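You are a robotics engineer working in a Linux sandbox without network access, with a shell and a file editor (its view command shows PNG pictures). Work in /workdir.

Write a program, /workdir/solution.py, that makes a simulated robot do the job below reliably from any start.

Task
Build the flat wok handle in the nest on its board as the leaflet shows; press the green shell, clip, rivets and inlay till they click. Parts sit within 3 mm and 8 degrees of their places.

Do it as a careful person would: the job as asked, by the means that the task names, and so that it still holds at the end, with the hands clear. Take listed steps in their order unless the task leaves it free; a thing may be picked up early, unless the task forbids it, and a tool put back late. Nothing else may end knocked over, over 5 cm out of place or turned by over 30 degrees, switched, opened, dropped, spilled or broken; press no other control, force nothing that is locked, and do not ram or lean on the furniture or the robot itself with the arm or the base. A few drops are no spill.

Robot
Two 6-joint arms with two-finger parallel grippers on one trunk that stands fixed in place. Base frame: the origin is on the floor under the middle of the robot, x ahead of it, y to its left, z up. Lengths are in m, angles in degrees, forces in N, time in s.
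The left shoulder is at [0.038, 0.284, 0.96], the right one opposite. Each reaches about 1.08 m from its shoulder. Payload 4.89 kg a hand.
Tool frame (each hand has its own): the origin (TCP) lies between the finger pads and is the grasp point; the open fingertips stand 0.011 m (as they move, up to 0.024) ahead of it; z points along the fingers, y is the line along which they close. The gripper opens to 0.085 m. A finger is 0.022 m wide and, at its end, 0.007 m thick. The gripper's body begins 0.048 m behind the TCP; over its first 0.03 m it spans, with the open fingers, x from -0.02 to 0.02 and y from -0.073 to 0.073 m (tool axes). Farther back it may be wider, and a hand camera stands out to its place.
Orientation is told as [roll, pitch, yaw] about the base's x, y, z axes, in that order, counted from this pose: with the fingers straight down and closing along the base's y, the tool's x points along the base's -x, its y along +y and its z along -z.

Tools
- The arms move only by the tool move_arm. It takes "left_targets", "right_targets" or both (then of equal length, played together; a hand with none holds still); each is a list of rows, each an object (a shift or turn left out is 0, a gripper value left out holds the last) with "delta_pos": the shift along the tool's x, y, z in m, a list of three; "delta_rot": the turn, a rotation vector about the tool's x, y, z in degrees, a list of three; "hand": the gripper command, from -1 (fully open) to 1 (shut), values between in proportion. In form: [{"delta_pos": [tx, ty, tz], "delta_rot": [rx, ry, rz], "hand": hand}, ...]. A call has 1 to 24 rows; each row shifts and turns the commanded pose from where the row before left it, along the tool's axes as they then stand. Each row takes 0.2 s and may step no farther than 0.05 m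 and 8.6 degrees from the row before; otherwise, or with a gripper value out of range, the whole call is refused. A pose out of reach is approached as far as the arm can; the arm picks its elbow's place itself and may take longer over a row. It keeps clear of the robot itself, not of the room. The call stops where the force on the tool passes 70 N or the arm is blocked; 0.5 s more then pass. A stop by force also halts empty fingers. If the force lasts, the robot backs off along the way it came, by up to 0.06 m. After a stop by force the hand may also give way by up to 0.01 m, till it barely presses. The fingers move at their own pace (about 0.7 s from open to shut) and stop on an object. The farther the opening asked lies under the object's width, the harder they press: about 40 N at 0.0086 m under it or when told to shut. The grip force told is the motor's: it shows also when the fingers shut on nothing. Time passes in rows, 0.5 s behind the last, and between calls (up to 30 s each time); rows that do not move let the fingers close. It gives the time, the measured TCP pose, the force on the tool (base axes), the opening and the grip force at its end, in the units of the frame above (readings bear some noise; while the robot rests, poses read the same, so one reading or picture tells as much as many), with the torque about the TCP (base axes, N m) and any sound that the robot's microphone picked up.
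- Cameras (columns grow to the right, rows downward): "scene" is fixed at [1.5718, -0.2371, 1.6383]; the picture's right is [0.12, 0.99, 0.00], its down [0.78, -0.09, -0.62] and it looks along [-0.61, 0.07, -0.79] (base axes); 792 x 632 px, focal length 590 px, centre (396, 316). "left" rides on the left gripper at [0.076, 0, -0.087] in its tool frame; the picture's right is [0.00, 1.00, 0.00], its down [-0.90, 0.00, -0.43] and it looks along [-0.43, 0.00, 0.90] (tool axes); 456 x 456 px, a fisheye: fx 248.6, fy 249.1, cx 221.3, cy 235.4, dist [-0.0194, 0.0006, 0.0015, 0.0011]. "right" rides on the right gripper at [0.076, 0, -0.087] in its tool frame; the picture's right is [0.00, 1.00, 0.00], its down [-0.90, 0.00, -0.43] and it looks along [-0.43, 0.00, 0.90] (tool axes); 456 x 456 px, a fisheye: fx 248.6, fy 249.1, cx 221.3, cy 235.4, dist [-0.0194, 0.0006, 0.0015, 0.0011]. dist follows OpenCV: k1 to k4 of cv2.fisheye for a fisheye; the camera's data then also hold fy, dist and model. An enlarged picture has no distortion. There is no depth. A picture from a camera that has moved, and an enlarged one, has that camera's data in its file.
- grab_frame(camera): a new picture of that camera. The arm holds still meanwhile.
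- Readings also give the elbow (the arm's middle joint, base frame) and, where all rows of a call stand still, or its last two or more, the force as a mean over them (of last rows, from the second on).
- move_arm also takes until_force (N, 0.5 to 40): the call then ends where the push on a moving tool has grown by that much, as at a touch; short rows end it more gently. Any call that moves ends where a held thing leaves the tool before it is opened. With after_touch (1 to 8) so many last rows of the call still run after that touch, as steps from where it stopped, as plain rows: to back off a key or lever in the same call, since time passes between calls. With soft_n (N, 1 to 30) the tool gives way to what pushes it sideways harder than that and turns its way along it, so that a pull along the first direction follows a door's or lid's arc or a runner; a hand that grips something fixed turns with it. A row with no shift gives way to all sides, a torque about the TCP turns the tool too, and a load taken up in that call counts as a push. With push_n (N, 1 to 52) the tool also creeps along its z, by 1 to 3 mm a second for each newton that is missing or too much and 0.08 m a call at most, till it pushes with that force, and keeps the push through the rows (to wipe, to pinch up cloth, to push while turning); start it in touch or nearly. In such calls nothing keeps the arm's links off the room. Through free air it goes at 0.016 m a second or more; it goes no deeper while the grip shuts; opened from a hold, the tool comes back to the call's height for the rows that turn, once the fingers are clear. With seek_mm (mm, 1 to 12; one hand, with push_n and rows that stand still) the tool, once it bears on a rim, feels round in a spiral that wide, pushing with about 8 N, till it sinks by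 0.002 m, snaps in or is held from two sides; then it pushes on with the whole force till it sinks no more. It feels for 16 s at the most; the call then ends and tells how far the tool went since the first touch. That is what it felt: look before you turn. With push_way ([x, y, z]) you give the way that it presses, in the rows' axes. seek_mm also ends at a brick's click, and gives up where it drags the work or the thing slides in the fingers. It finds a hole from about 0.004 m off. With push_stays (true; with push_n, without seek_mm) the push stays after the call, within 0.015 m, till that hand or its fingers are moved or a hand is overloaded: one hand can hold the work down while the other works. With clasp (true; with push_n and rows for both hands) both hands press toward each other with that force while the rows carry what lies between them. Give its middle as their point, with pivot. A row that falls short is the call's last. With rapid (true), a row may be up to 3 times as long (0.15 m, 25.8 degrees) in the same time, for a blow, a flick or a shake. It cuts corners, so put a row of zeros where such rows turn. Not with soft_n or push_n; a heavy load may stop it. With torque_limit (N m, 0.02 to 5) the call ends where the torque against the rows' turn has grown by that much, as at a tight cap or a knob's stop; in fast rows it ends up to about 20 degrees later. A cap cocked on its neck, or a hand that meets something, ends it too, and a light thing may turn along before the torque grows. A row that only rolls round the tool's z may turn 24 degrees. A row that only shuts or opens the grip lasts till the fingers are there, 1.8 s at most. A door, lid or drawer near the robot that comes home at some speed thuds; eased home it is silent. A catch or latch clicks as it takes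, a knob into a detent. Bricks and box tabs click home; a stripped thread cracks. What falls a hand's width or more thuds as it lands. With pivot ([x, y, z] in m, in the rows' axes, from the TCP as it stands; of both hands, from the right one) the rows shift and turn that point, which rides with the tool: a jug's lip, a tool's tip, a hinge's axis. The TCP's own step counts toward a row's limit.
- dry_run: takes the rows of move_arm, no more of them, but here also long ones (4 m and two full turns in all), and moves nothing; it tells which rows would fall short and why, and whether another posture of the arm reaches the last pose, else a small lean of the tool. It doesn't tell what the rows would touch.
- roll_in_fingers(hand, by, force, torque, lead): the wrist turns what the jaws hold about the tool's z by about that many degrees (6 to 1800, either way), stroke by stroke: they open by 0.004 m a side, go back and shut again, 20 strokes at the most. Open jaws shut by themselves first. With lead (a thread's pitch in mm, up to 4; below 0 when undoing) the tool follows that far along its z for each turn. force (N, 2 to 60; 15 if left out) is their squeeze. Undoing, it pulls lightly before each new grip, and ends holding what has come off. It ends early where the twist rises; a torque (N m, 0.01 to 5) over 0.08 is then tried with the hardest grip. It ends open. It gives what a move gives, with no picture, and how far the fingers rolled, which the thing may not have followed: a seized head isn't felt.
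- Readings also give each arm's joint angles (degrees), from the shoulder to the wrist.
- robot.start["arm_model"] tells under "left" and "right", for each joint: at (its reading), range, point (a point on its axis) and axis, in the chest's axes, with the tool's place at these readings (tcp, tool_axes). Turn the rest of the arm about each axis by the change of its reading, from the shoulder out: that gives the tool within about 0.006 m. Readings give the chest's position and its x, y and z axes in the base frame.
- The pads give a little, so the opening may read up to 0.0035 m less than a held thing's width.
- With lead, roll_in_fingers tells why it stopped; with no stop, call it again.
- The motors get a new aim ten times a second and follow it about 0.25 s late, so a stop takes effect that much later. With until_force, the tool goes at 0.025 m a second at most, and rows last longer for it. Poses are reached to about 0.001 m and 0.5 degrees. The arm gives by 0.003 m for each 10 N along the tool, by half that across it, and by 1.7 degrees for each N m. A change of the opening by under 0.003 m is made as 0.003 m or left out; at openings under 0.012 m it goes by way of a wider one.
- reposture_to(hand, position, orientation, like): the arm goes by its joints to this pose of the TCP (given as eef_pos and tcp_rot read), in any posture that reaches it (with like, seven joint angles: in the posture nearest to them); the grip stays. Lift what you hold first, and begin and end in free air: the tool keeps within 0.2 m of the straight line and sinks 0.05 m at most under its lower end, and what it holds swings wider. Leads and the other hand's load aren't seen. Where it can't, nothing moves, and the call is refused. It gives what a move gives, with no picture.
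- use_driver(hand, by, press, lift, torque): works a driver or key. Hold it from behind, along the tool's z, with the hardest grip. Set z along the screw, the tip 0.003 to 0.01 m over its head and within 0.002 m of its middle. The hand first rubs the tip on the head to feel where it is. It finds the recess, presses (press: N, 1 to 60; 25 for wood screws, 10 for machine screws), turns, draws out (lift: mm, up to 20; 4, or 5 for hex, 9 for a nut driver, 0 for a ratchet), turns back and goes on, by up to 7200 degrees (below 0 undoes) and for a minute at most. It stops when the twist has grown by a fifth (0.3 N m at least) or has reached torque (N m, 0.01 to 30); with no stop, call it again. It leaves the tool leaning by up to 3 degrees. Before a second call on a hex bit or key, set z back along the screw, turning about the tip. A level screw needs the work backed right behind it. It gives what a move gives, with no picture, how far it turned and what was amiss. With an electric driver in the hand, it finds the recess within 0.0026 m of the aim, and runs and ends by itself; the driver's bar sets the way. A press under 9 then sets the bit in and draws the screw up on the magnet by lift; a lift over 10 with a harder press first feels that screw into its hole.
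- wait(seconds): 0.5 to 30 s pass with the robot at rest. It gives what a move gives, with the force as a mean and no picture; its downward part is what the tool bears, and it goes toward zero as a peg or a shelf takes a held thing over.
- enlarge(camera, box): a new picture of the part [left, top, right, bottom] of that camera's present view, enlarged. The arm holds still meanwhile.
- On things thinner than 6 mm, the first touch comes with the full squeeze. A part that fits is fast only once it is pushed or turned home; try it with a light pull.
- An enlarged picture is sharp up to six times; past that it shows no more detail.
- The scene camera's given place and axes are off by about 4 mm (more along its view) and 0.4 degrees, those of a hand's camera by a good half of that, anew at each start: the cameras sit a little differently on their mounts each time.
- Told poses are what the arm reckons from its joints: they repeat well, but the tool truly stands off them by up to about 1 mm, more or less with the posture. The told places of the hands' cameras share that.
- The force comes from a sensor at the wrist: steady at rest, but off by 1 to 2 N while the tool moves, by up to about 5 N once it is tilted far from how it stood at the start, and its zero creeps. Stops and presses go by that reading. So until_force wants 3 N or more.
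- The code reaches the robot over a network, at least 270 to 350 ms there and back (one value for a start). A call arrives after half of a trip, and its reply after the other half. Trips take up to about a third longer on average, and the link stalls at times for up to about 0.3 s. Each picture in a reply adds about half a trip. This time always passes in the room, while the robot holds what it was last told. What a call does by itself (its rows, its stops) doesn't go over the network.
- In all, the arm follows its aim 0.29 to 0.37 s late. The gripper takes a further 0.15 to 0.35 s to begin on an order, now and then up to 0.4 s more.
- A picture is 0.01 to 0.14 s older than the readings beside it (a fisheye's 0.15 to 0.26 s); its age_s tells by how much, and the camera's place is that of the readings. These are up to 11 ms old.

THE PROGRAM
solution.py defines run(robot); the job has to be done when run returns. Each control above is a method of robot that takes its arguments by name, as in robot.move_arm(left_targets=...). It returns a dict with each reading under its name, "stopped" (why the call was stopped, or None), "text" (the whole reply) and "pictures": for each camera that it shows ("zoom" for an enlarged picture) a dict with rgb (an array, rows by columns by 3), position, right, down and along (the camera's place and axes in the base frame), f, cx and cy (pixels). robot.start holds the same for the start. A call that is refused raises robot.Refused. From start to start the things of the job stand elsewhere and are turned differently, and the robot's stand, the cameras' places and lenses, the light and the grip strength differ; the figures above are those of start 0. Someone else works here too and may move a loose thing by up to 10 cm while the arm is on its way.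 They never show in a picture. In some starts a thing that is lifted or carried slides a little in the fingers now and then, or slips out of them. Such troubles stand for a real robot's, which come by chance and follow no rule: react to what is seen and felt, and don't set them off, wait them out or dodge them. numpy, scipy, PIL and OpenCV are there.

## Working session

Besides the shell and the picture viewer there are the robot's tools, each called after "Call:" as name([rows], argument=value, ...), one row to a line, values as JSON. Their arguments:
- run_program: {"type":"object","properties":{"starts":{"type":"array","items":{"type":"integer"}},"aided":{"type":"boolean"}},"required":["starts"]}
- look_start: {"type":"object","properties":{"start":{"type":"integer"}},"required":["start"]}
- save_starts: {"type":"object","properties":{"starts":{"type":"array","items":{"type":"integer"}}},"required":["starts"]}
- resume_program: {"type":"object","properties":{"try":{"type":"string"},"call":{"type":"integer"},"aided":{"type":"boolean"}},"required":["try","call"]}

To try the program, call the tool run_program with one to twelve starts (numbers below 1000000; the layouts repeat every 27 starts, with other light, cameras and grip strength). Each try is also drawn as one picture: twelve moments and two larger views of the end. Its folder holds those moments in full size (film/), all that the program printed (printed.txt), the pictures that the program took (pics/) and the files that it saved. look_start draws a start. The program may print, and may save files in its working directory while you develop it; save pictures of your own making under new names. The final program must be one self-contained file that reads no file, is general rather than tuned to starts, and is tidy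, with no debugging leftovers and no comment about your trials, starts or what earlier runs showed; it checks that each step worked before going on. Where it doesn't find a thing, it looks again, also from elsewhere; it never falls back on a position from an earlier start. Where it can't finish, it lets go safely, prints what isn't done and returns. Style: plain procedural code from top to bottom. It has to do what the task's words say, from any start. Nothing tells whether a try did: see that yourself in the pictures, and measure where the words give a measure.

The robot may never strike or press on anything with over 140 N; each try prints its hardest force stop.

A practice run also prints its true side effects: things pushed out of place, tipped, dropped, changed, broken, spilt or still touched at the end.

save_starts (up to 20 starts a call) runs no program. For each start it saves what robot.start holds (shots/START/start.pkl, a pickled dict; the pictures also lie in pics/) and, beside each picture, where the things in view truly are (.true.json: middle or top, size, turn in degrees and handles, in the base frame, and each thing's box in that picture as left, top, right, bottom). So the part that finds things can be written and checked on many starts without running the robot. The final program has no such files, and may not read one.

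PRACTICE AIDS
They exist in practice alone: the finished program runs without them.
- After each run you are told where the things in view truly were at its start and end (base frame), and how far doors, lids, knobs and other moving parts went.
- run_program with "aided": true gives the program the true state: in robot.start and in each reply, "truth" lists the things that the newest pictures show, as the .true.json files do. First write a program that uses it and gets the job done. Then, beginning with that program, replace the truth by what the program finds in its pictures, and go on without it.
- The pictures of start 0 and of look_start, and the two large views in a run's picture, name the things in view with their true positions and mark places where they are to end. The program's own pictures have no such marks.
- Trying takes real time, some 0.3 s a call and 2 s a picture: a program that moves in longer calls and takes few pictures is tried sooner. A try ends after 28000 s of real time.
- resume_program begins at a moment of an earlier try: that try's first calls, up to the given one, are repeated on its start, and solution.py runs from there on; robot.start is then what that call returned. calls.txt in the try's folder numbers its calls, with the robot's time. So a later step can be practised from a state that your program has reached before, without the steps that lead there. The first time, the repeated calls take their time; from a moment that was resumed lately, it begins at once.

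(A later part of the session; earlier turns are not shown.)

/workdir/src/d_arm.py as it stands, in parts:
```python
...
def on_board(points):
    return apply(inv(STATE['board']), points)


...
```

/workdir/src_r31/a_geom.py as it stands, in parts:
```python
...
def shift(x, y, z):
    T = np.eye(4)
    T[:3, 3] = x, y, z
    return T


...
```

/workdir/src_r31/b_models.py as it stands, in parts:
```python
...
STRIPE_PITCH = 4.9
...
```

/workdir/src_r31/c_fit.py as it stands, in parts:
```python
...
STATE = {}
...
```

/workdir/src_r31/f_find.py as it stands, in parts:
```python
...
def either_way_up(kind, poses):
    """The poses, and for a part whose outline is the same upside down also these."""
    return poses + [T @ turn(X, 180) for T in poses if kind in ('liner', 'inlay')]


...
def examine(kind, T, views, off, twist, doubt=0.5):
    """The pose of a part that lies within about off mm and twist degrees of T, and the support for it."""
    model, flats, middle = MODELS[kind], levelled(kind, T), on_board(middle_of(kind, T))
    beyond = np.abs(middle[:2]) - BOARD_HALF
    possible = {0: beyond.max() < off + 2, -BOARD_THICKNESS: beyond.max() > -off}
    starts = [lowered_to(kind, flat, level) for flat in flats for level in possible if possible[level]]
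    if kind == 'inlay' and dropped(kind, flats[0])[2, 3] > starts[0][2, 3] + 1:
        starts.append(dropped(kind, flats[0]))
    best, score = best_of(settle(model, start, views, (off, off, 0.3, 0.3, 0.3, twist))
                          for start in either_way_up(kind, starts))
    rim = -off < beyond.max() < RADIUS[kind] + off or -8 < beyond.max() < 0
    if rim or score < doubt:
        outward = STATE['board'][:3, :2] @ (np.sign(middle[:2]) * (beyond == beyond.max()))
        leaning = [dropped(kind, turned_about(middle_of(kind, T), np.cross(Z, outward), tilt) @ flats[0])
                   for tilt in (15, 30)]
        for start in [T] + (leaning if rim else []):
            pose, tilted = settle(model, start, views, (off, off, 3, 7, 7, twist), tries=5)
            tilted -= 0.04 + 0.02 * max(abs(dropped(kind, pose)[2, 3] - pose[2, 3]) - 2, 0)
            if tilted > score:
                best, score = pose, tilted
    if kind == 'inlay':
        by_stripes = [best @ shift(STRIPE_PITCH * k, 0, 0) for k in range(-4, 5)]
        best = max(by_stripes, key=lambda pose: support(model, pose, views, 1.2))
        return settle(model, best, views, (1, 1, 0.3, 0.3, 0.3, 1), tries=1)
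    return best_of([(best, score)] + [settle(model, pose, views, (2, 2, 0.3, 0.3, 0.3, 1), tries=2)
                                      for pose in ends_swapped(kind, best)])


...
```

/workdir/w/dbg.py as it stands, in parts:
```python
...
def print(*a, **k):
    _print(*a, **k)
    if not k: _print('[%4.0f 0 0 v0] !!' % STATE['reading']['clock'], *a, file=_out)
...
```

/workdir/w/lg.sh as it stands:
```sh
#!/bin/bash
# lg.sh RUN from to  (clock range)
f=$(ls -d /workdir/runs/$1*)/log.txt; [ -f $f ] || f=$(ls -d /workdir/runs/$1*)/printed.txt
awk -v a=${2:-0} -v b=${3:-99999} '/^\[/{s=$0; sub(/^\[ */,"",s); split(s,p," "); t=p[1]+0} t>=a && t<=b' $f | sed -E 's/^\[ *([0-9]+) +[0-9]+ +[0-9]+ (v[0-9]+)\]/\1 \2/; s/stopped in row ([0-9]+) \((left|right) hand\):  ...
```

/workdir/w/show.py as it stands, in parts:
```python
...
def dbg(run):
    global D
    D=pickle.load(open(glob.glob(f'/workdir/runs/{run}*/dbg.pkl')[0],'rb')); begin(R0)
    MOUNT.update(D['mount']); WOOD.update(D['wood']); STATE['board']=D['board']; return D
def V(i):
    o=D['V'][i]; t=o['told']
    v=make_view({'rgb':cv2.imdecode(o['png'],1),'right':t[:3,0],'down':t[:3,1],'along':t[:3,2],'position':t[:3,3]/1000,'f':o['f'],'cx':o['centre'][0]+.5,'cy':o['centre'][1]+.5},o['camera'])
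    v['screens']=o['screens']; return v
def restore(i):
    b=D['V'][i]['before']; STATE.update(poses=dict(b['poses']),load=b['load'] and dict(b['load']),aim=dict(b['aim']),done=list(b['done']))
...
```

```bash
cd /workdir; for s in 1003 1008; do grep "balance" runs/034_start$s/log.txt | grep "confirm\|DONE" | tail -3; done; W=190 w/lg.sh 034_start1008 | awk '/DONE clip/{f=1} f' | cut -c1-190
```

```text
[ 187  435  57 v42] confirm balance True 0.66 (124.3 121.9 4.1) tilt 16
[ 227  512  62 v49] confirm balance True 0.69 misfit (0.3 -0.6 1.1)(0.2 0.2 -0.6)
[ 227  512  62 v49] DONE balance
[ 203  445  56 v42] confirm balance True 0.58 (-0.6 -8.6 6.7) tilt 3
[ 240  523  63 v50] confirm balance True 0.69 misfit (0.5 -0.8 2.2)(-0.5 0.1 -0.8)
[ 240  523  63 v50] DONE balance
530 v89 DONE clip
537 v91 confirm rivet 1 True 0.67 (-15.7 -84.9 6.5) tilt 94
537 v91 plan rivet 1 16 0 right cost 0.8 w 12+7.0/7.0 lean 19>7 grip (-2.2 0 22.7)
554 v92   creep left 0 F (-2.2 -1.0 0.1) gap 25.8
557 v92   picked gap 12.2 seen 0.63 off (-0.2 0.4 0.1)
559 v93   load (6.1 6.1 6.1) moved (0.4 0 0) (0.0 0 0) 
564 v93     > touch[] F (-0.9 -0.5 0.8)
564 v93   creep left 3.2 F (-0.9 -0.5 0.8) gap 12.2
572 v95 confirm rivet 1 True 0.67 (-12.6 -3.0 5.4) tilt 67
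572 v95 plan rivet 1 24 0 right cost 4.1 w 12+7.0/4.5 lean 7>60 grip (-10.5 0 23.4)
585 v96   creep left 0 F (-1.4 -0.4 -0.1) gap 25.8
588 v96   picked gap 12.2 seen 0.66 off (0.3 -0.1 0.1)
595 v97   load (5.5 5.7 5.8) moved (-0.9 0 -0.1) (0.0 0 0) 
595 v97    handle 0.63 (0.5 -0.2) 05
598 v98   load (4.9 5.1 5.1) moved (-0.8 0 0) (0.0 0 0) 
598 v98    handle 0.61 (0.1 0.1) 06
602 v98   creep left 0 F (-5.1 -1.3 2.8) gap 12.2
611 v102   whole   handle 0.57 (-0.3 0.3) 09
611 v102    handle 0.61 (0.4 0) 03
611 v102 confirm rivet 1 True 0.53 misfit (0.1 1.7 1.7)(-0.1 -0.1 1.7)
620 v102     > touch[] F (-1.1 -0.7 1.3)
620 v102   creep left 4.8 F (-1.1 -0.7 1.3) gap 0
623 v102     > {'push_n': 24} None ['heard: snap'] F (-1.8 0 25.2)
624 v102 press rivet 1 True
629 v106   whole   handle 0.51 (0.2 -0.3) 0.44
629 v106    handle 0.59 (0.3 -0.1) 08
629 v106 confirm rivet 1 True 0.52 misfit (1.1 1.2 2.4)(-1.0 -0.5 1.2)
629 v106 DONE rivet 1
637 v108 confirm rivet 2 True 0.64 (-239.9 -27.7 6.4) tilt 94
637 v108 plan rivet 2 16 0 right cost 0.9 w 12+7.0/7.0 lean 19>7 grip (-2.2 0 22.7)
650 v109   creep left 0 F (-1.7 -1.2 0.4) gap 25.8
653 v109   picked gap 12.2 seen 0.64 off (0.2 0.3 0.1)
656 v110   load (6.2 6.4 6.4) moved (0.3 0 0) (0.0 0 0) 
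662 v110     > touch[] F (-0.4 0 1.0)
662 v110   creep left 3.0 F (-0.4 0 1.0) gap 12.2
670 v112 confirm rivet 2 True 0.69 (-10.8 -3.7 5.5) tilt 67
670 v112 plan rivet 2 24 0 right cost 4.2 w 12+7.0/7.0 lean 7>60 grip (-10.5 0 23.4)
683 v113   creep left 0 F (-1.1 -0.5 0.2) gap 25.8
686 v113   picked gap 12.9 seen 0.65 off (-0.1 -0.2 0.1)
693 v114   load (5.1 6.6 6.6) moved (0.5 0.1 -3.1) (0.0 -0.2 0.1) SLID
693 v114    handle 0.57 (-0.5 -0.5) 0.24
696 v115   load (3.9 4.0 4.1) moved (0.2 0.1 0) (0.0 0 0) 
696 v115    handle 0.60 (-0.3 0.1) 08
700 v115     > touch[] F (-3.4 -1.2 1.3)
700 v115   creep left 4.5 F (-3.4 -1.2 1.3) gap 12.5
718 v115     > {'push_n': 9, 'seek_mm': 3} None ['the right tool went since the first touch: [0002, 0019, 0001]'] F (-0.6 6.7 8.6)
718 v115   seek moved (1.1 -1.6 -0.1) 
720 v116   load (3.6 4.0 4.0) moved (0.3 0 0) (0.0 0 0) 
720 v116    handle 0.62 (1.0 -0.9) 03
722 v117   load (3.6 3.8 3.8) moved (0.4 0 0) (0.0 0 0) 
722 v117    handle 0.57 (0.0 -0.1) 0.13
726 v117     > touch[] F (-3.0 -0.7 1.2)
726 v117   creep left 10.4 F (-3.0 -0.7 1.2) gap 12.2
731 v117     > {'push_n': 9, 'seek_mm': 3} stopped in row 2 (right hand): it sank and bears again, or i ['the right tool went since the first touch: [0.0005, 0017, 0057]'] F (-3.6 -0.2 1.4)
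733 v117     > touch[] F (-3.4 -0.4 1.7)
733 v117   creep left 4.7 F (-3.4 -0.4 1.7) gap 12.2
733 v117   seek moved (1.1 -0.9 -5.8) 
736 v118   load (3.9 3.9 4.0) moved (0.4 0 0) (0.0 0 0) 
736 v118    handle 0.55 (-0.2 0.5) 08
740 v118     > touch[] F (-3.1 -0.3 0.6)
740 v118   creep left 10.1 F (-3.1 -0.3 0.6) gap 12.2
746 v118     > {'push_n': 9, 'seek_mm': 3} stopped in row 2 (right hand): it sank and bears again, or i ['the right tool went since the first touch: [0.0016, 0006, 0059]'] F (-3.1 0 0.7)
748 v118     > touch[] F (-2.8 -0.7 1.1)
748 v118   creep left 4.6 F (-2.8 -0.7 1.1) gap 12.2
748 v118   seek moved (0.9 0.8 -5.8) 
750 v119   load (3.6 3.9 3.9) moved (0.6 0 0) (0.0 0 0) 
750 v119 BOARD (851.6 -62.0 759.0)
750 v119    handle 0.58 (0.6 -0.5) 0.14
756 v119     > touch[] F (-3.7 -1.1 1.2)
756 v119   creep left 4.6 F (-3.7 -1.1 1.2) gap 12.2
774 v119     > {'push_n': 9, 'seek_mm': 3} None ['the right tool went since the first touch: [0002, 0021, 0003]'] F (-1.0 5.6 6.6)
774 v119   seek moved (0.8 -1.7 0.4) 
776 v120   load (3.5 3.5 3.5) moved (0.3 0 0) (0 0 0) 
776 v120    handle 0.58 (1.1 -1.4) 02
778 v121   load (3.9 4.0 4.0) moved (0.1 0 0) (0 0 0) 
778 v121    handle 0.57 (0.0 0) 0.16
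784 v121     > touch[] F (-3.4 -1.2 1.8)
784 v121   creep left 4.4 F (-3.4 -1.2 1.8) gap 12.2
802 v121     > {'push_n': 9, 'seek_mm': 3} None ['the right tool went since the first touch: [0001, 0017, 0001]'] F (-0.8 5.4 6.5)
802 v121   seek moved (1.2 -1.1 0) 
803 v0 !! The second rivet: it does not go into its place.
814 v121     > touch[] F (-0.8 -0.7 1.2)
814 v121   creep left -0.1 F (-0.8 -0.7 1.2) gap 12.5
823 v123 confirm rivet 2 True 0.69 (-11.2 -4.2 5.4) tilt 67
823 v123 plan rivet 2 24 0 right cost 4.3 w 12+7.0/7.0 lean 7>60 grip (-10.5 0 23.4)
835 v124   creep left 0 F (-1.5 -0.7 0.1) gap 25.5
838 v124   picked gap 12.5 seen 0.66 off (-0.3 -0.5 0.1)
845 v125   load (5.2 5.8 5.8) moved (-1.9 0 -0.1) (0.0 0 0) 
845 v125    handle 0.51 (0.5 -0.3) 0.18
848 v126   load (4.0 4.3 4.3) moved (-1.8 0.1 -0.1) (0.0 0 0) 
848 v126 BOARD (850.8 -65.9 759.0)
848 v126    handle 0.53 (0.8 -1.1) 07
853 v126   creep left 0 F (-2.5 0.2 2.3) gap 12.5
863 v130   whole   handle 0.56 (-1.1 0.8) -0.86
863 v130    handle 0.65 (-0.1 -0.1) -0.11
863 v130 confirm rivet 2 True 0.50 misfit (0.5 2.2 1.7)(0 -0.5 2.2)
872 v130     > touch[] F (-0.7 -0.2 0.9)
872 v130   creep left 4.1 F (-0.7 -0.2 0.9) gap 0
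875 v130     > {'push_n': 24} None ['heard: snap'] F (0.6 1.1 22.3)
876 v130 press rivet 2 True
882 v134   whole   handle 0.54 (0.5 -0.1) 0.10
882 v134    handle 0.62 (-0.2 -0.1) -0.14
882 v134 confirm rivet 2 True 0.49 misfit (0.3 0.7 2.6)(-0.1 -0.2 0.7)
882 v134 DONE rivet 2
889 v136 confirm inlay True 0.69 (-175.2 -60.4 11.5) tilt 180
899 v136     > touch[] F (-1.1 -0.6 1.1)
899 v136   creep left 3.5 F (-1.1 -0.6 1.1) gap 0
903 v136     push 4 (704.8 0.9 797.8) F (-3.2 0.3 3.8)
904 v136 DRAG inlay
916 v140 confirm inlay True 0.92 (-174.6 -60.3 11.7) tilt 0
916 v140 confirm inlay True 0.92 (-174.6 -60.3 11.7) tilt 0
916 v140 plan inlay 2 0 right cost 2.4 w 24+7.0/7.0 lean 0>0 grip (0 0 22.5)
928 v141   creep left 0 F (-1.0 -0.4 0.2) gap 38.0
932 v141   picked gap 22.8 seen 0.96 off (-0.1 -0.2 0.4)
936 v142   load (7.9 8.1 8.2) moved (-0.3 0 0) (-0.1 -0.3 0.1) 
936 v142    handle 0.83 (-0.2 0.2) 0.15
938 v143   load (9.4 9.6 9.6) moved (-0.3 0 -0.1) (0 -0.3 0) 
938 v143    handle 0.75 (0.4 -0.2) 03
943 v143   creep left 0 F (-1.0 -0.4 5.2) gap 23.9
952 v147   whole   handle 0.50 (0.1 0.3) -0.11
952 v147    handle 0.54 (-0.2 -0.1) 02
952 v147 confirm inlay True 0.91 misfit (0.6 2.2 0.5)(0.0 -0.6 2.2)
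962 v147     > touch[] F (-0.5 -0.1 0.7)
962 v147   creep left 3.9 F (-0.5 -0.1 0.7) gap 0
964 v147     > {'push_n': 24} None ['heard: snap'] F (0.2 1.0 23.6)
966 v147 press inlay True
971 v151   whole   handle 0.53 (0.1 -0.1) 01
971 v151    handle 0.57 (-0.1 0) 05
971 v151 confirm inlay True 0.85 misfit (0.4 1.3 0.4)(-0.2 -0.4 1.3)
971 v151 DONE inlay
977 v151 end done 9 rss 364
```

```bash
cd /workdir; W=190 w/lg.sh 034_start1010 | awk '/DONE green/{f=1} /DONE clip/{f=0} f' | cut -c1-190
```

```text
364 v70 DONE green
371 v72 confirm clip True 0.77 (11.6 -11.5 5.1) tilt 90
371 v72 plan clip 2 0 right cost 15.2 w 41+7.0/7.0 lean 60>30 grip (-7.5 0 21.8)
371 v72 plan clip 16 0 right cost 1.1 w 41+7.0/7.0 lean 0>0 grip (0.0 0 18.8)
389 v73   creep left 0 F (0.4 0 -0.1) gap 54.4
390 v0 !! The steel neck clip: the fingers did not get hold of it.
408 v77 confirm clip True 0.79 (-54.0 -20.7 5.0) tilt 90
408 v77 plan clip 2 0 right cost 16.1 w 41+7.0/7.0 lean 60>30 grip (-7.5 0 21.8)
408 v77 plan clip 16 0 right cost 1.2 w 41+7.0/7.0 lean 0>0 grip (0.0 0 18.8)
423 v78   creep left 0 F (-0.1 -0.5 -0.1) gap 55.2
425 v78   picked gap 40.8 seen 0.80 off (-0.3 -0.2 -0.1)
427 v79   load (6.9 6.9 6.9) moved (-0.4 0 -0.1) (0 -0.1 0.1) 
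432 v79     > touch[] F (0.0 -0.4 1.6)
432 v79   creep left 2.8 F (0.0 -0.4 1.6) gap 40.8
440 v81 confirm clip True 0.80 (-25.6 -1.9 5.0) tilt 90
440 v81 plan clip 24 0 right cost 11.1 w 41+7.0/7.0 lean 30>60 grip (1.5 0 23.8)
454 v82   creep left 0 F (-0.5 0.9 0.6) gap 54.8
457 v82   picked gap 40.8 seen 0.82 off (0.2 -0.5 0.2)
463 v83   load (8.6 8.6 8.5) moved (-0.9 0 0) (0.0 0.8 -0.1) 
468 v83     > touch[] F (0.3 1.7 2.1)
468 v83   creep left 3.0 F (0.3 1.7 2.1) gap 40.8
478 v85 confirm clip True 0.67 (-26.3 -1.4 10.9) tilt 0
478 v85 plan clip 2 0 right cost 1.7 w 41+7.0/7.0 lean 0>0 grip (0 0 13.8)
489 v86   creep left 0 F (0.2 -0.3 0) gap 54.8
493 v86   picked gap 40.8 seen 0.82 off (0.1 -0.5 0.1)
495 v87   load (7.5 7.5 7.4) moved (-0.5 0 0) (0.1 0.3 -0.1) 
495 v87    handle 0.60 (0.2 -0.7) -0.29
497 v88   load (7.0 7.0 6.6) moved (-0.6 0 0) (0.1 -0.2 -0.1) 
497 v88    handle 0.57 (0.3 -0.2) 07
502 v88     > touch[] F (2.2 0.7 2.2)
504 v88     > touch[] F (0.9 0.5 -0.5)
504 v88   creep left 20.3 F (0.9 0.5 -0.5) gap 40.8
506 v89   load (6.8 6.8 6.9) moved (-0.6 0 0) (0.1 -0.3 -0.1) 
506 v89    handle 0.55 (-0.1 -0.2) 0.24
511 v89     > touch[] F (1.0 0.5 2.1)
515 v89     > touch[] F (0.5 -0.5 1.7)
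515 v89   creep left 6.5 F (0.5 -0.5 1.7) gap 40.8
522 v93   whole   handle 0.46 (0.7 0.6) 0.34
522 v93    handle 0.47 (-0.3 0.1) 01
522 v93 confirm clip True 0.65 misfit (0.3 3.4 3.8)(-0.3 -0.1 3.4)
532 v93     > touch[] F (-0.5 0.3 0.5)
532 v93   creep left 2.6 F (-0.5 0.3 0.5) gap 0
535 v93     > {'push_n': 24} None ['heard: snap'] F (-1.0 0.8 23.1)
536 v93 press clip True
541 v97   whole   handle 0.47 (-0.3 0.1) -0.17
541 v97    handle 0.49 (-0.1 0.1) 02
541 v97 confirm clip True 0.72 misfit (0.2 0.4 1.1)(-0.1 -0.1 0.4)
```

```bash
cd /workdir; cat w/show.py | head -40; sed -n 1,200p src/c_fit.py | sed -n '/^def support/,/^def adjust/p' | head -120
```

```text
exec(open('/workdir/w/env.py').read())
def dbg(run):
    global D
    D=pickle.load(open(glob.glob(f'/workdir/runs/{run}*/dbg.pkl')[0],'rb')); begin(R0)
    MOUNT.update(D['mount']); WOOD.update(D['wood']); STATE['board']=D['board']; return D
def V(i):
    o=D['V'][i]; t=o['told']
    v=make_view({'rgb':cv2.imdecode(o['png'],1),'right':t[:3,0],'down':t[:3,1],'along':t[:3,2],'position':t[:3,3]/1000,'f':o['f'],'cx':o['centre'][0]+.5,'cy':o['centre'][1]+.5},o['camera'])
    v['screens']=o['screens']; return v
def restore(i):
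    b=D['V'][i]['before']; STATE.update(poses=dict(b['poses']),load=b['load'] and dict(b['load']),aim=dict(b['aim']),done=list(b['done']))
if __name__=='__main__':
    dbg(sys.argv[1]); ids=[]
    for a in sys.argv[2].split(','):
        ids+=range(int(a.split('-')[0]),int(a.split('-')[-1])+1)
    size=int(sys.argv[3]) if len(sys.argv)>3 else 390; raw=len(sys.argv)>4
    ims=[]
    for i in ids:
        if i>=len(D['V']): break
        o=D['V'][i]; best={}
        for k,T,s in o['fits']:
            if s>best.get(k,(0,-1))[1]: best[k]=(T,s)
        im=overlay(V(i),[] if raw else [(k,T) for k,(T,s) in best.items()],1.5 if size<500 else 2)
        cv2.putText(im,f"{i} {o['by']} "+' '.join(f'{k[:2]}{s:.2f}' for k,(T,s) in best.items()),(4,26),0,.9,(255,0,0),2); ims.append(im)
    sheet(ims,max(1,min(len(ids),1600//size)),'/workdir/w/a.png',size)
def support(model, T, views, reach=0.7):
    """The share of the model's visible edges that the views show.

    A model's least length of edges counts in any pose, lest its plain back seem to fit better than its patterned face.
    """
    found = total = 0.0
    for view in views:
        _, weight, _, _, full = edge_equations(model, T, view, reach)
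        found, total = found + weight.sum(), total + full.sum()
    return found / (max(total, model.get('least', 0) * len(views)) + 3)


def edge_maps(view, colour, cell):
    """Coarse maps of where the view has edges of each sort and of each of 16 directions, in cells of so many pixels."""
    if (colour, cell) not in view['maps']:
        power = np.float32(view['gx']) ** 2 + np.float32(view['gy']) ** 2
        gx, gy = (np.take_along_axis(view[g], power.argmax(2)[..., None], 2)[..., 0] for g in ('gx', 'gy'))
        y, x = np.nonzero(cv2.Canny(gx, gy, 0.25 * CLEAR_EDGE, 0.55 * CLEAR_EDGE, L2gradient=True))
        clear = np.clip(np.sqrt(power[y, x].sum(1)) / CLEAR_EDGE - 0.4, 0, 1)
        normals, angle = unit(np.float32(np.c_[gx[y, x], gy[y, x]])), np.arctan2(gy[y, x], gx[y, x]) * 8 / np.pi
        sides = [likeness(view, colour)[tuple(np.clip(np.round(np.c_[x, y] + k * normals).astype(int), 0,
                                                      np.array(gx.shape[::-1]) - 1).T[::-1])] for k in (-2, 2)]
        maps = np.zeros((3, 16, gx.shape[0] // cell + 1, gx.shape[1] // cell + 1), np.uint8)
        for sort, flip, k in np.ndindex(3, 2, 3):
            way = np.round(angle).astype(int) + k - 1
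            value = clear * np.clip(1.7 - np.abs(way - angle), 0, 1) * colour_fit(sort, sides[flip], sides[1 - flip])
            np.maximum.at(maps[sort], ((way + 8 * flip) % 16, y // cell, x // cell), np.uint8(255 * value))
        flat = maps.reshape(-1, maps.shape[-1])
        near, far = (cv2.dilate(flat, np.ones((n, n), np.uint8)) for n in (3, 5))
        blend = cv2.addWeighted(cv2.addWeighted(flat, 0.35, near, 0.45, 0), 1, far, 0.2, 0)
        view['maps'][colour, cell] = blend.reshape(maps.shape)
    return view['maps'][colour, cell]


def sweep(model, T, view, offsets, grain, count=60):
    """How much of the model's edges the view shows to about grain mm, and of how much, for T shifted by each offset."""
    edges = draw_edges(model, T, view, crop=np.abs(offsets).max() < 15)
    if len(edges['lengths']) < 4:
        return np.zeros((2, len(offsets)))
    weights = np.cumsum(edges['lengths'] * np.where(edges['sorts'] == BORDER, 1, 0.5))
    picks = np.searchsorted(weights, (np.arange(count) + 0.5) / count * weights[-1])
    cell = min((2, 3, 5, 8), key=lambda size: abs(size - grain * view['f'] / edges['seen'][picks, 2].mean()))
    maps = edge_maps(view, model['colour'], cell)
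    height, width = maps.shape[2:]
```

```bash
cd /workdir; cat > w/t43.py <<'E'
exec(open('/workdir/w/show.py').read().split("if __name__")[0])
dbg('034_start1008'); restore(134)
T0=STATE['poses']['inlay']; views=[V(134),V(135)]
print(D['V'][134]['by'],on_board(T0[:3,3]))
for seed in range(3):
  for dx,dy in ((0,0),(0,3),(0,6),(0,-2),(5,0),(-5,2)):
    T,s=examine('inlay',shift(*STATE['board'][:3,:3]@[dx,dy,0])@T0,views,4,10)
    print(dx,dy,on_board(T[:3,3]).round(1),round(T[2,2],2),round(s,2))
  break
E
python w/t43.py; python w/show.py 034_start1008 134-135 600
```

```text
close_views [-176.39  -69.8    11.17]
0 0 [-175.2  -60.4   11.5] -1.0 0.69
0 3 [-175.2  -60.4   11.6] 1.0 0.92
0 6 [-175.2  -60.4   11.6] 1.0 0.92
0 -2 [-177.   -65.3   11.4] 1.0 0.33
5 0 [-175.   -61.5   13.7] 0.99 0.49
-5 2 [-175.2  -60.4   11.6] 1.0 0.92
```

View /workdir/w/a.png

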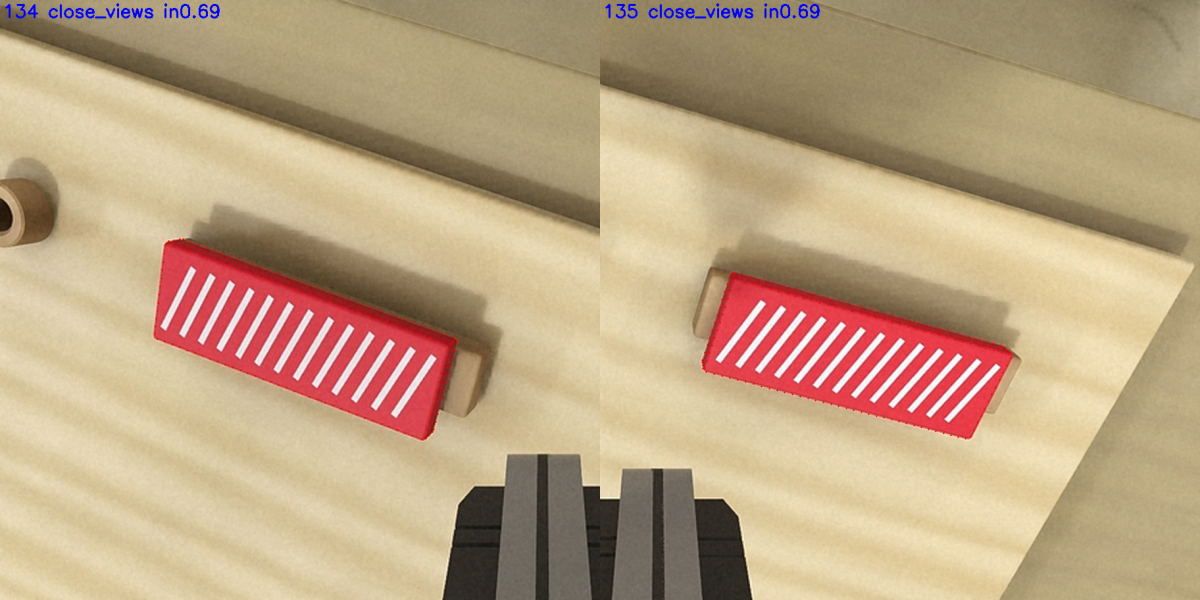

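```bash
cd /workdir; python - <<'E'
p='src/f_find.py'; s=open(p).read()
old="""        by_stripes = [best @ shift(STRIPE_PITCH * k, 0, 0) for k in range(-4, 5)]
"""
new="""        by_stripes = either_way_up(kind, [best @ shift(STRIPE_PITCH * k, 0, 0) for k in range(-4, 5)])
"""
assert old in s; open(p,'w').write(s.replace(old,new))
E
cat w/env.py | head; python w/t43.py; grep -l "confirm inlay.*tilt 1[5-8][0-9]" runs/0[123]*/log.txt
```

```text
import os; os.environ['OMP_NUM_THREADS']='1'; os.environ['OPENBLAS_NUM_THREADS']='1'
import sys,glob,pickle,time
sys.path.insert(0,'/workdir/w')
from dl import load
from sheet import sheet
for _f in sorted(glob.glob('/workdir/src/[a-z]_*.py')): exec(compile(open(_f).read(),_f,'exec'))
cv2.setNumThreads(1)
np.set_printoptions(precision=2,suppress=True,linewidth=200)
RUNS=[r.split('/')[3] for r in sorted(glob.glob('/workdir/runs/0[01][089]_start*/data.pkl'))]
class R0: start=pickle.load(open('/workdir/shots/0/start.pkl','rb'))
close_views [-176.39  -69.8    11.17]
0 0 [-175.2  -60.4   11.6] 1.0 0.92
0 3 [-175.2  -60.4   11.6] 1.0 0.92
0 6 [-175.2  -60.4   11.6] 1.0 0.92
0 -2 [-177.   -65.3   11.4] 1.0 0.33
5 0 [-175.   -61.5   13.7] 0.99 0.49
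-5 2 [-175.2  -60.4   11.6] 1.0 0.92
runs/019_start229/log.txt
runs/022_start229/log.txt
runs/023_start301/log.txt
runs/034_start1008/log.txt
runs/034_start1010/log.txt
```

```bash
cd /workdir; W=190 w/lg.sh 034_start1010 | awk '/DONE rivet 2/{f=1} f'; grep "survey" runs/034_start1010/log.txt | cut -c1-420; echo; grep -n "inlay" runs/023_start301/log.txt | cut -c1-200 | head -20;  echo; grep -n "inlay" runs/022_start229/log.txt | cut -c1-200 | head
```

```text
783 v133 DONE rivet 2
791 v135 confirm inlay True 0.73 (-173.1 -71.1 11.6) tilt 180
791 v135 plan inlay 8 0 right cost 15.8 w 70+7.0/7.0 lean 30>60 grip (1.5 0 19.4)
806 v136   creep left 0 F (0.0 1.2 -0.3) gap 84.4
810 v136   picked gap 67.6 seen 0.61 off (-0.9 -0.9 0.1)
815 v137   load (5.1 5.2 5.2) moved (-0.3 0 -0.1) (0.1 -1.9 -0.2) 
820 v137     > touch[] F (-0.2 -1.1 -1.6)
820 v137   creep left 3.4 F (-0.2 -1.1 -1.6) gap 67.6
829 v139 confirm inlay True 0.88 (-83.9 12.9 12.0) tilt 90
829 v139 plan inlay 2 0 right cost 13.8 w 70+7.0/7.0 lean 15>75 grip (-7.5 0 21.4)
840 v140   creep left 0 F (0.4 -0.7 0) gap 84.4
843 v140   picked gap 67.6 seen 0.94 off (-0.5 0.1 0.2)
853 v141   load (5.9 9.2 9.4) moved (-2.7 0 4.3) (-0.1 1.7 0.1) SLID
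853 v141    handle 0.51 (-0.7 0.1) 06
856 v142   load (5.7 9.3 9.6) moved (-0.4 -0.1 -0.1) (0 0.8 0.1) 
856 v142    handle 0.52 (0.3 -0.1) 05
858 v143   load (5.5 9.2 9.6) moved (-0.5 0 -0.1) (-0.1 0.9 0.1) 
858 v143    handle 0.53 (0.5 -0.2) 00
862 v143   creep left 0 F (-0.5 -0.3 -2.6) gap 70.0
871 v147   whole   handle 0.38 (0.3 0.2) 0.11
871 v147    handle 0.37 (0.1 0.2) 01
871 v147 confirm inlay True 0.94 misfit (3.7 3.3 0.2)(0.6 -3.6 3.3)
871 v147 plan inlay 2 0 right cost 1.8 w 24+7.0/7.0 lean 0>0 grip (0 0 22.5)
884 v148   creep left 0 F (0.2 -0.8 -0.2) gap 38.4
887 v148   picked gap 24.0 seen 0.97 off (-0.1 -0.1 0)
889 v149   load (9.6 9.7 9.7) moved (0.7 0 0) (0 0.5 -0.1) 
889 v149    handle 0.80 (-0.6 -0.3) 02
891 v150   load (9.6 9.6 9.7) moved (0.7 0 0) (0 0.4 -0.1) 
891 v150    handle 0.78 (0.2 0.2) 03
895 v150   creep left 0 F (-0.1 -0.3 4.9) gap 24.0
903 v154   whole   handle 0.43 (0.2 0.7) 0.24
903 v154    handle 0.47 (0 -0.1) 03
903 v154 confirm inlay True 0.95 misfit (0.1 2.1 0.2)(0.1 0 2.1)
912 v154     > touch[] F (0.1 -0.6 0.6)
912 v154   creep left 3.9 F (0.1 -0.6 0.6) gap 0
914 v154     > {'push_n': 24} None ['heard: snap'] F (-0.8 -0.1 25.4)
916 v154 press inlay True
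920 v158   whole   handle 0.47 (0.2 0.3) 04
920 v158    handle 0.48 (0.1 -0.2) 04
920 v158 confirm inlay True 0.87 misfit (0.3 1.1 0.5)(0.0 -0.3 1.1)
920 v158 DONE inlay
926 v158 end done 9 rss 391
[  65  217  44 v22] survey {'lower': '(125.0 -45.0 0.0)', 'inlay': '(-174.7 -70.5 11.4)', 'green': '(177.5 86.2 0.1)', 'liner': '(-0.2 99.1 9.6)', 'rivet 1': '(-59.5 -99.8 6.4)', 'rivet 2': '(-248.2 88.5 6.4)', 'white': '(-59.3 -51.3 5.9)', 'tang': '(88.4 -115.1 -2.7)', 'balance': '(-249.1 -8.7 4.0)', 'clip': '(11.7 -11.1 5.0)'}

5:[  66  157  38 v22] survey {'lower': '(125.0 -45.0 0.0)', 'inlay': '(-175.3 -70.2 11.2)', 'green': '(125.2 60.0 0.1)', 'liner': '(-119.2 107.3 9.6)', 'rivet 1': '(-309.4 -40.9 -3.5)', 'rivet 2': '(-
154:[ 636 1101 103 v118] confirm inlay True 0.91 (-174.5 -70.7 11.4) tilt 0
155:[ 636 1102 104 v118] plan inlay 2 0 right cost 1.8 w 24+7.0/7.0 lean 0>0 grip (-0.0 0.0 22.5)
159:[ 657 0 0 v0] !! The red grip inlay: it slipped out of the fingers.
160:[ 665 1142 108 v121] confirm inlay False 0.36 (-4.1 -56.9 2.2) tilt 0
161:[ 684 1171 115 v125] confirm inlay False 0.35 (-33.5 -57.4 3.1) tilt 0
162:[ 693 1185 119 v127] confirm inlay False 0.36 (-33.6 -57.4 3.1) tilt 0
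163:[ 719 1232 130 v141] confirm inlay False 0.35 (-33.6 -57.4 3.1) tilt 0
164:[ 728 1247 135 v143] confirm inlay False 0.35 (-33.6 -57.4 3.1) tilt 0
165:[ 738 1266 143 v145] ON HANDLE inlay [('(9.1 9.4 42.2)', '82', '0.19'), ('(-85.4 -8.9 43.5)', '30', '0.11'), ('(-78.7 -5.8 41.1)', '35', '0.10')]
166:[ 771 1316 155 v159] confirm inlay False 0.37 (-29.9 -58.1 12.1) tilt 0
167:[ 780 1330 160 v161] confirm inlay False 0.33 (-28.5 -59.0 3.1) tilt 0
168:[ 814 1389 168 v179] confirm inlay False 0.33 (-31.6 -57.7 12.0) tilt 180
169:[ 823 1407 173 v181] confirm inlay False 0.32 (-31.7 -57.2 12.1) tilt 0
170:[ 823 0 0 v0] !! The red grip inlay: it was not found.
173:[ 868 1492 183 v209] confirm inlay False 0.35 (-33.8 -57.3 3.1) tilt 0
174:[ 877 1509 189 v211] confirm inlay False 0.35 (-33.6 -57.7 3.1) tilt 0
175:[ 886 1529 198 v213] ON HANDLE inlay [('(12.0 12.9 43.1)', '85', '0.19'), ('(-95.1 -12.9 37.7)', '20', '0.12'), ('(-98.7 -10.8 31.3)', '12', '0.10')]
176:[ 921 1586 211 v227] confirm inlay False 0.36 (-30.3 -57.7 12.3) tilt 0
177:[ 932 1604 217 v229] confirm inlay False 0.36 (-30.3 -57.7 12.3) tilt 0

1:[ 912 1059   5 v2] confirm inlay True 0.67 (148.3 3.7 2.7) tilt 180
5:[ 931 1093   9 v2] DRAG inlay
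6:[ 943 1114  13 v6] confirm inlay True 0.69 (148.4 3.3 2.5) tilt 180
7:[ 943 1114  13 v6] confirm inlay True 0.69 (148.4 3.3 2.5) tilt 180
11:[ 957 1141  15 v6] DRAG inlay
12:[ 969 1162  19 v10] confirm inlay True 0.66 (148.8 3.2 2.5) tilt 180
13:[ 969 1162  19 v10] confirm inlay True 0.66 (148.8 3.2 2.5) tilt 180
14:[ 969 1164  21 v10] plan inlay 24 0 right cost 16.6 w 70+7.0/7.0 lean 30>60 grip (3.0 0.0 18.4)
20:[1010 1221  23 v14] confirm inlay True 0.58 (-85.0 12.2 11.7) tilt 90
21:[1010 1222  24 v14] plan inlay 2 0 right cost 13.7 w 70+7.0/7.0 lean 15>75 grip (-9.0 -0.0 20.4)
```

```bash
cd /workdir; cat > w/t43.py <<'E'
exec(open('/workdir/w/show.py').read().split("if __name__")[0])
for run,i in (('034_start1010',133),('022_start229',0),('022_start229',4)):
    dbg(run); restore(i)
    T0=STATE['poses']['inlay']; views=[V(i),V(i+1)]
    print(run,D['V'][i]['by'],on_board(T0[:3,3]),T0[2,2])
    for dx,dy in ((0,0),(0,3),(2,0),(-2,0),(5,0),(-5,2)):
        T,s=examine('inlay',shift(*STATE['board'][:3,:3]@[dx,dy,0])@T0,views,4,10)
        print(dx,dy,on_board(T[:3,3]).round(1),round(T[2,2],2),round(s,2))
E
python w/t43.py; for d in runs/034_*; do echo "$d picks: $(grep -c picked $d/log.txt) false: $(grep -c 'confirm.*False' $d/log.txt) heap: $(grep -c HEAP $d/log.txt) drag: $(grep -c DRAG $d/log.txt) seek: $(grep -c 'seek moved' $d/log.txt) slid: $(grep -c SLID $d/log.txt) board: $(grep -c BOARD $d/log.txt) press: $(grep -c '] press' $d/log.txt) noclick: $(grep -c 'press.*False' $d/log.txt)"; done
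```

```text
034_start1010 close_views [-174.69  -70.49   11.37] 0.9999992546616097
0 0 [-173.1  -71.2   11.7] 1.0 0.92
0 3 [-173.1  -71.2   11.8] 1.0 0.93
2 0 [-173.1  -71.2   11.8] 1.0 0.93
-2 0 [-173.1  -71.2   11.8] 1.0 0.93
5 0 [-173.1  -71.2   11.7] 1.0 0.92
-5 2 [-173.1  -71.2   11.7] 1.0 0.92
022_start229 close_views [148.36   3.57   2.8 ] -0.999982242914208
0 0 [148.3   3.7   2.7] -1.0 0.67
0 3 [148.3   3.7   2.7] -1.0 0.67
2 0 [148.3   3.7   2.7] -1.0 0.67
-2 0 [148.2   3.7   2.7] -1.0 0.67
5 0 [148.3   3.7   2.7] -1.0 0.67
-5 2 [148.2   3.7   2.7] -1.0 0.67
022_start229 close_views [148.64   3.11   2.55] -0.999997029559923
0 0 [148.4   3.3   2.5] -1.0 0.69
0 3 [148.4   3.3   2.5] -1.0 0.69
2 0 [148.4   3.3   2.5] -1.0 0.69
-2 0 [148.4   3.3   2.5] -1.0 0.69
5 0 [148.4   3.3   2.5] -1.0 0.69
-5 2 [148.4   3.3   2.5] -1.0 0.69
runs/034_start1000 picks: 12 false: 0 heap: 0 drag: 0 seek: 0 slid: 1 board: 2 press: 5 noclick: 0
runs/034_start1001 picks: 14 false: 0 heap: 0 drag: 1 seek: 0 slid: 0 board: 2 press: 5 noclick: 0
runs/034_start1002 picks: 11 false: 0 heap: 0 drag: 0 seek: 0 slid: 0 board: 2 press: 5 noclick: 0
runs/034_start1003 picks: 11 false: 0 heap: 0 drag: 0 seek: 0 slid: 0 board: 2 press: 5 noclick: 0
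runs/034_start1004 picks: 13 false: 0 heap: 0 drag: 0 seek: 1 slid: 0 board: 2 press: 5 noclick: 0
runs/034_start1005 picks: 12 false: 0 heap: 0 drag: 0 seek: 0 slid: 0 board: 2 press: 5 noclick: 0
runs/034_start1006 picks: 12 false: 0 heap: 0 drag: 0 seek: 1 slid: 1 board: 2 press: 5 noclick: 0
runs/034_start1007 picks: 12 false: 0 heap: 0 drag: 0 seek: 0 slid: 0 board: 2 press: 5 noclick: 0
runs/034_start1008 picks: 14 false: 0 heap: 0 drag: 1 seek: 5 slid: 2 board: 4 press: 5 noclick: 0
runs/034_start1009 picks: 13 false: 0 heap: 0 drag: 0 seek: 0 slid: 1 board: 2 press: 5 noclick: 0
runs/034_start1010 picks: 15 false: 0 heap: 0 drag: 0 seek: 1 slid: 2 board: 2 press: 5 noclick: 0
runs/034_start1011 picks: 11 false: 1 heap: 1 drag: 0 seek: 1 slid: 1 board: 2 press: 5 noclick: 0
```

```bash
cd /workdir; for d in runs/034_*; do echo "== $d"; awk '/confirm/{ line=$0; sub(/^\[[^]]*\] confirm /,"",line); split(line,a," "); n=a[1]; k=2; if(n=="rivet"){n="r" a[2];k=3}; ok=a[k]; sc=a[k+1]; if (line ~ /misfit/) {m=line; sub(/.*misfit /,"",m); sub(/\)\(.*/,")",m); printf "%s:%s%s%s ", n, (ok=="True"?"":"NO"), sc, m} else {t=line; sub(/.*tilt /,"",t); printf "%s:%s%s/t%s ", n,(ok=="True"?"":"NO"),sc,t} } /DONE/{printf "| "}' $d/log.txt | sed 's/balance/bal/g; s/0\.\([0-9][0-9]\)/.\1/g'; echo; done
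```

```text
== runs/034_start1000
tang:.69/t0 tang:.67(0.4 -0.0 0.7) | white:.85/t14 white:.72(0.2 0.5 0.4) | bal:.55/t3 bal:.77(0.5 -0.7 1.7) | liner:.79/t0 liner:.56(0.5 0.2 1.4) | green:.49/t0 green:.61(0.1 1.3 0.2) green:.59(0.3 -0.2 0.4) | clip:.76/t90 clip:.79/t90 clip:.67(0.4 0.9 1.3) clip:.72(0.1 0.3 0.7) | r1:.65/t94 r1:.65/t67 r1:.48(0.4 1.5 0.9) r1:.47(0.8 0.9 1.5) | r2:.74/t94 r2:.64/t67 r2:.47(0.4 2.0 0.9) r2:.45(0.6 0.5 2.0) | inlay:.94/t0 inlay:.93(0.3 2.0 0.4) inlay:.87(0.4 1.2 0.3) | 
== runs/034_start1001
tang:.76/t0 tang:.70(0.6 -0.3 0.7) | white:.94/t0 white:.72(0.5 0.7 0.9) | bal:.71/t23 bal:.70/t26 bal:.70(0.7 -1.3 2.7) | liner:.76/t0 liner:.62(0.7 0.6 2.0) | green:.47/t0 green:.51(0.6 1.5 0.6) green:.50(1.1 0.2 0.4) | clip:.84/t90 clip:.82/t90 clip:.66(0.5 1.1 2.7) clip:.67(0.2 0.1 2.0) | r1:.65/t67 r1:.67/t94 r1:.60/t94 r1:.69/t67 r1:.50(0.8 1.9 0.7) r1:.48(0.7 0.3 1.6) | r2:.58/t94 r2:.66/t67 r2:.46(0.6 1.5 1.0) r2:.45(0.6 0.3 1.9) | inlay:.95/t0 inlay:.95(0.5 2.0 0.5) inlay:.86(0.3 0.8 0.4) | 
== runs/034_start1002
tang:.67/t0 tang:.62(0.0 -0.6 0.9) | white:.93/t0 white:.70(0.6 -0.1 0.8) | bal:.56/t22 bal:.70(1.3 -2.0 2.8) | liner:.76/t0 liner:.63(0.6 -0.1 2.3) | green:.47/t1 green:.51(0.2 0.1 0.5) green:.50(0.4 -1.3 0.5) | clip:.79/t90 clip:.81/t90 clip:.65(0.4 0.5 1.5) clip:.69(0.1 0.3 0.8) | r1:.62/t67 r1:.53(0.4 0.9 0.9) r1:.51(0.1 0.0 1.0) | r2:.55/t94 r2:.57/t67 r2:.52(0.8 1.2 1.1) r2:.48(0.7 0.3 2.0) | inlay:.85/t0 inlay:.85(0.4 1.2 0.4) inlay:.86(0.1 0.2 0.3) | 
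== runs/034_start1003
tang:.68/t0 tang:.69(0.6 0.7 0.7) | white:.85/t0 white:.76(0.3 0.9 0.7) | bal:.66/t16 bal:.69(0.3 -0.6 1.1) | liner:.80/t0 liner:.60(0.6 0.5 1.2) | green:.47/t0 green:.60(0.7 1.3 0.7) green:.59(1.1 0.4 0.7) | clip:.84/t90 clip:.82/t90 clip:.71(0.2 1.2 0.7) clip:.73(0.2 0.4 0.4) | r1:.69/t67 r1:.51(0.5 1.5 1.5) r1:.53(0.5 0.4 1.7) | r2:.66/t94 r2:.70/t67 r2:.53(0.3 2.0 1.3) r2:.51(0.6 1.2 2.2) | inlay:.92/t0 inlay:.92(0.1 2.1 0.4) inlay:.88(0.3 1.2 0.3) | 
== runs/034_start1004
tang:.74/t0 tang:.72(1.0 0.2 0.8) | white:.88/t29 white:.69(1.1 0.5 0.5) | bal:.69/t23 bal:.76(1.9 0.6 1.7) | liner:.75/t0 liner:.60(0.6 0.7 2.5) | green:.55/t0 green:.50/t0 green:.66(0.4 1.8 0.5) green:.63(0.7 -0.0 0.4) | clip:.79/t90 clip:.82/t90 clip:.67(0.5 1.2 2.1) clip:.75(0.6 -0.1 0.5) | r1:.56/t94 r1:.65/t67 r1:.55(0.1 1.2 1.5) r1:.52(0.7 0.6 1.9) | r2:.62/t94 r2:.53/t67 r2:.50(0.4 2.1 1.5) r2:.53(0.4 0.9 3.0) | inlay:.95/t0 inlay:.94(0.1 1.8 0.4) inlay:.87(0.3 0.9 0.2) | 
== runs/034_start1005
tang:.75/t0 tang:.66(0.8 0.3 0.9) | white:.72/t36 white:.75(0.5 0.8 0.8) | bal:.62/t3 bal:.71(0.0 -0.9 2.2) | liner:.75/t0 liner:.58(0.1 0.6 0.6) | green:.48/t0 green:.53(1.7 1.8 0.2) green:.49(1.0 0.2 0.3) | clip:.86/t90 clip:.83/t90 clip:.68(0.5 1.4 1.2) clip:.71(0.2 0.3 1.0) | r1:.60/t94 r1:.67/t67 r1:.52(0.6 1.8 0.8) r1:.51(0.7 0.8 1.0) | r2:.62/t94 r2:.67/t67 r2:.52(0.3 2.1 1.7) r2:.49(0.4 1.2 2.7) | inlay:.88/t0 inlay:.90(0.2 2.2 0.4) inlay:.85(0.3 1.2 0.4) | 
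== runs/034_start1006
tang:.65/t0 tang:.61(0.2 -0.9 0.9) | white:.87/t0 white:.67(0.5 -0.5 0.5) | bal:.66/t25 bal:.65(0.4 -2.1 2.8) | liner:.76/t0 liner:.58(0.2 -0.2 1.3) | green:.47/t0 green:.54(0.9 -0.2 0.6) green:.57(1.3 -1.5 0.4) | clip:.77/t90 clip:.83/t90 clip:.65(0.4 0.4 1.1) clip:.72(0.3 -0.6 0.9) | r1:.57/t94 r1:.61/t67 r1:.53(0.6 0.5 1.2) r1:.67(0.3 -0.5 1.2) | r2:.67/t94 r2:.66/t67 r2:.51(0.4 0.7 1.5) r2:.67(0.7 -0.4 1.7) | inlay:.89/t0 inlay:.93(0.2 1.3 0.3) inlay:.88(0.2 0.0 0.2) | 
== runs/034_start1007
tang:.69/t0 tang:.60(0.9 -0.0 0.9) | white:.87/t0 white:.68(1.5 0.4 1.2) | bal:.61/t0 bal:.69(0.5 -1.9 3.1) | liner:.77/t0 liner:.60(0.6 -0.0 2.3) | green:.45/t0 green:.50(1.2 0.9 0.4) green:.47(0.9 -0.5 0.3) | clip:.79/t90 clip:.81/t90 clip:.63(0.3 1.1 1.4) clip:.69(0.3 -0.6 1.4) | r1:.59/t94 r1:.67/t67 r1:.48(0.1 0.8 0.5) r1:.49(0.3 -0.1 1.2) | r2:.66/t67 r2:.65/t67 r2:.47(0.5 1.2 0.6) r2:.47(0.4 0.6 1.3) | inlay:.85/t0 inlay:.86(0.3 1.7 0.4) inlay:.83(0.1 0.7 0.5) | 
== runs/034_start1008
tang:.71/t0 tang:.71(0.6 0.7 0.6) | white:.76/t35 white:.70(0.7 0.9 0.8) | bal:.58/t3 bal:.69(0.5 -0.8 2.2) | liner:.73/t0 liner:.60(0.7 0.4 2.8) | green:.54/t0 green:.63(1.4 2.0 0.6) green:.65(1.5 0.6 0.5) | clip:.79/t90 clip:.81/t90 clip:.73/t0 clip:.69(0.7 1.7 1.0) clip:.74(0.3 0.4 0.4) | r1:.67/t94 r1:.67/t67 r1:.53(0.1 1.7 1.7) r1:.52(1.1 1.2 2.4) | r2:.64/t94 r2:.69/t67 r2:.69/t67 r2:.50(0.5 2.2 1.7) r2:.49(0.3 0.7 2.6) | inlay:.69/t180 inlay:.92/t0 inlay:.92/t0 inlay:.91(0.6 2.2 0.5) inlay:.85(0.4 1.3 0.4) | 
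== runs/034_start1009
tang:.73/t0 tang:.70(0.6 0.1 0.2) | white:.89/t0 white:.71(0.8 0.5 0.6) | bal:.53/t0 bal:.72(0.8 -0.8 2.1) | liner:.77/t0 liner:.62(0.4 0.3 2.7) | green:.52/t0 green:.55(0.8 1.0 0.6) green:.54(0.9 -0.3 0.4) | clip:.87/t90 clip:.83/t90 clip:.68(0.2 0.9 1.0) clip:.70(0.1 0.2 0.9) | r1:.66/t94 r1:.67/t67 r1:.50(0.5 0.9 1.3) r1:.51(0.5 0.1 1.8) | r2:.69/t94 r2:.63/t94 r2:.68/t67 r2:.48(0.6 1.3 1.0) r2:.46(0.4 1.0 1.9) | inlay:.91/t0 inlay:.89(0.2 1.8 0.8) inlay:.87(0.2 0.8 0.6) | 
== runs/034_start1010
tang:.63/t33 tang:.68(1.0 0.3 0.8) | white:.88/t0 white:.72(1.3 1.1 0.5) | bal:.70/t2 bal:.73(0.4 -1.0 1.1) | liner:.75/t0 liner:.55(0.4 0.4 1.2) | green:.58/t0 green:.52(1.0 1.5 0.4) green:.52(1.2 0.5 0.8) | clip:.77/t90 clip:.79/t90 clip:.80/t90 clip:.67/t0 clip:.65(0.3 3.4 3.8) clip:.72(0.2 0.4 1.1) | r1:.67/t94 r1:.67/t67 r1:.51(0.8 2.0 1.0) r1:.50(0.6 0.5 1.0) | r2:.66/t67 r2:.66/t67 r2:.67/t67 r2:.52(0.5 1.9 1.8) r2:.50(0.6 1.2 2.7) | inlay:.73/t180 inlay:.88/t90 inlay:.94(3.7 3.3 0.2) inlay:.95(0.1 2.1 0.2) inlay:.87(0.3 1.1 0.5) | 
== runs/034_start1011
tang:.70/t0 tang:.69(0.4 0.1 0.8) | white:.87/t0 white:.73(0.9 0.8 0.8) | bal:.69/t2 bal:.71(0.2 -1.3 1.4) | liner:.66/t0 liner:NO.00/t0 liner:.73/t0 liner:.62(0.4 1.2 0.4) | green:.49/t0 green:.63(0.2 1.5 0.6) green:.60(0.4 0.3 0.6) | clip:.78/t74 clip:.70(0.6 1.6 0.6) clip:.73(0.3 0.4 0.7) | r1:.63/t94 r1:.66/t67 r1:.52(0.6 1.4 1.0) r1:.52(0.8 0.6 1.7) | r2:.53/t94 r2:.68/t67 r2:.48(0.8 2.1 2.2) r2:.49(0.6 1.2 2.8) | inlay:.93/t0 inlay:.94(0.3 2.2 0.2) inlay:.86(0.4 1.3 0.2) | 
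```

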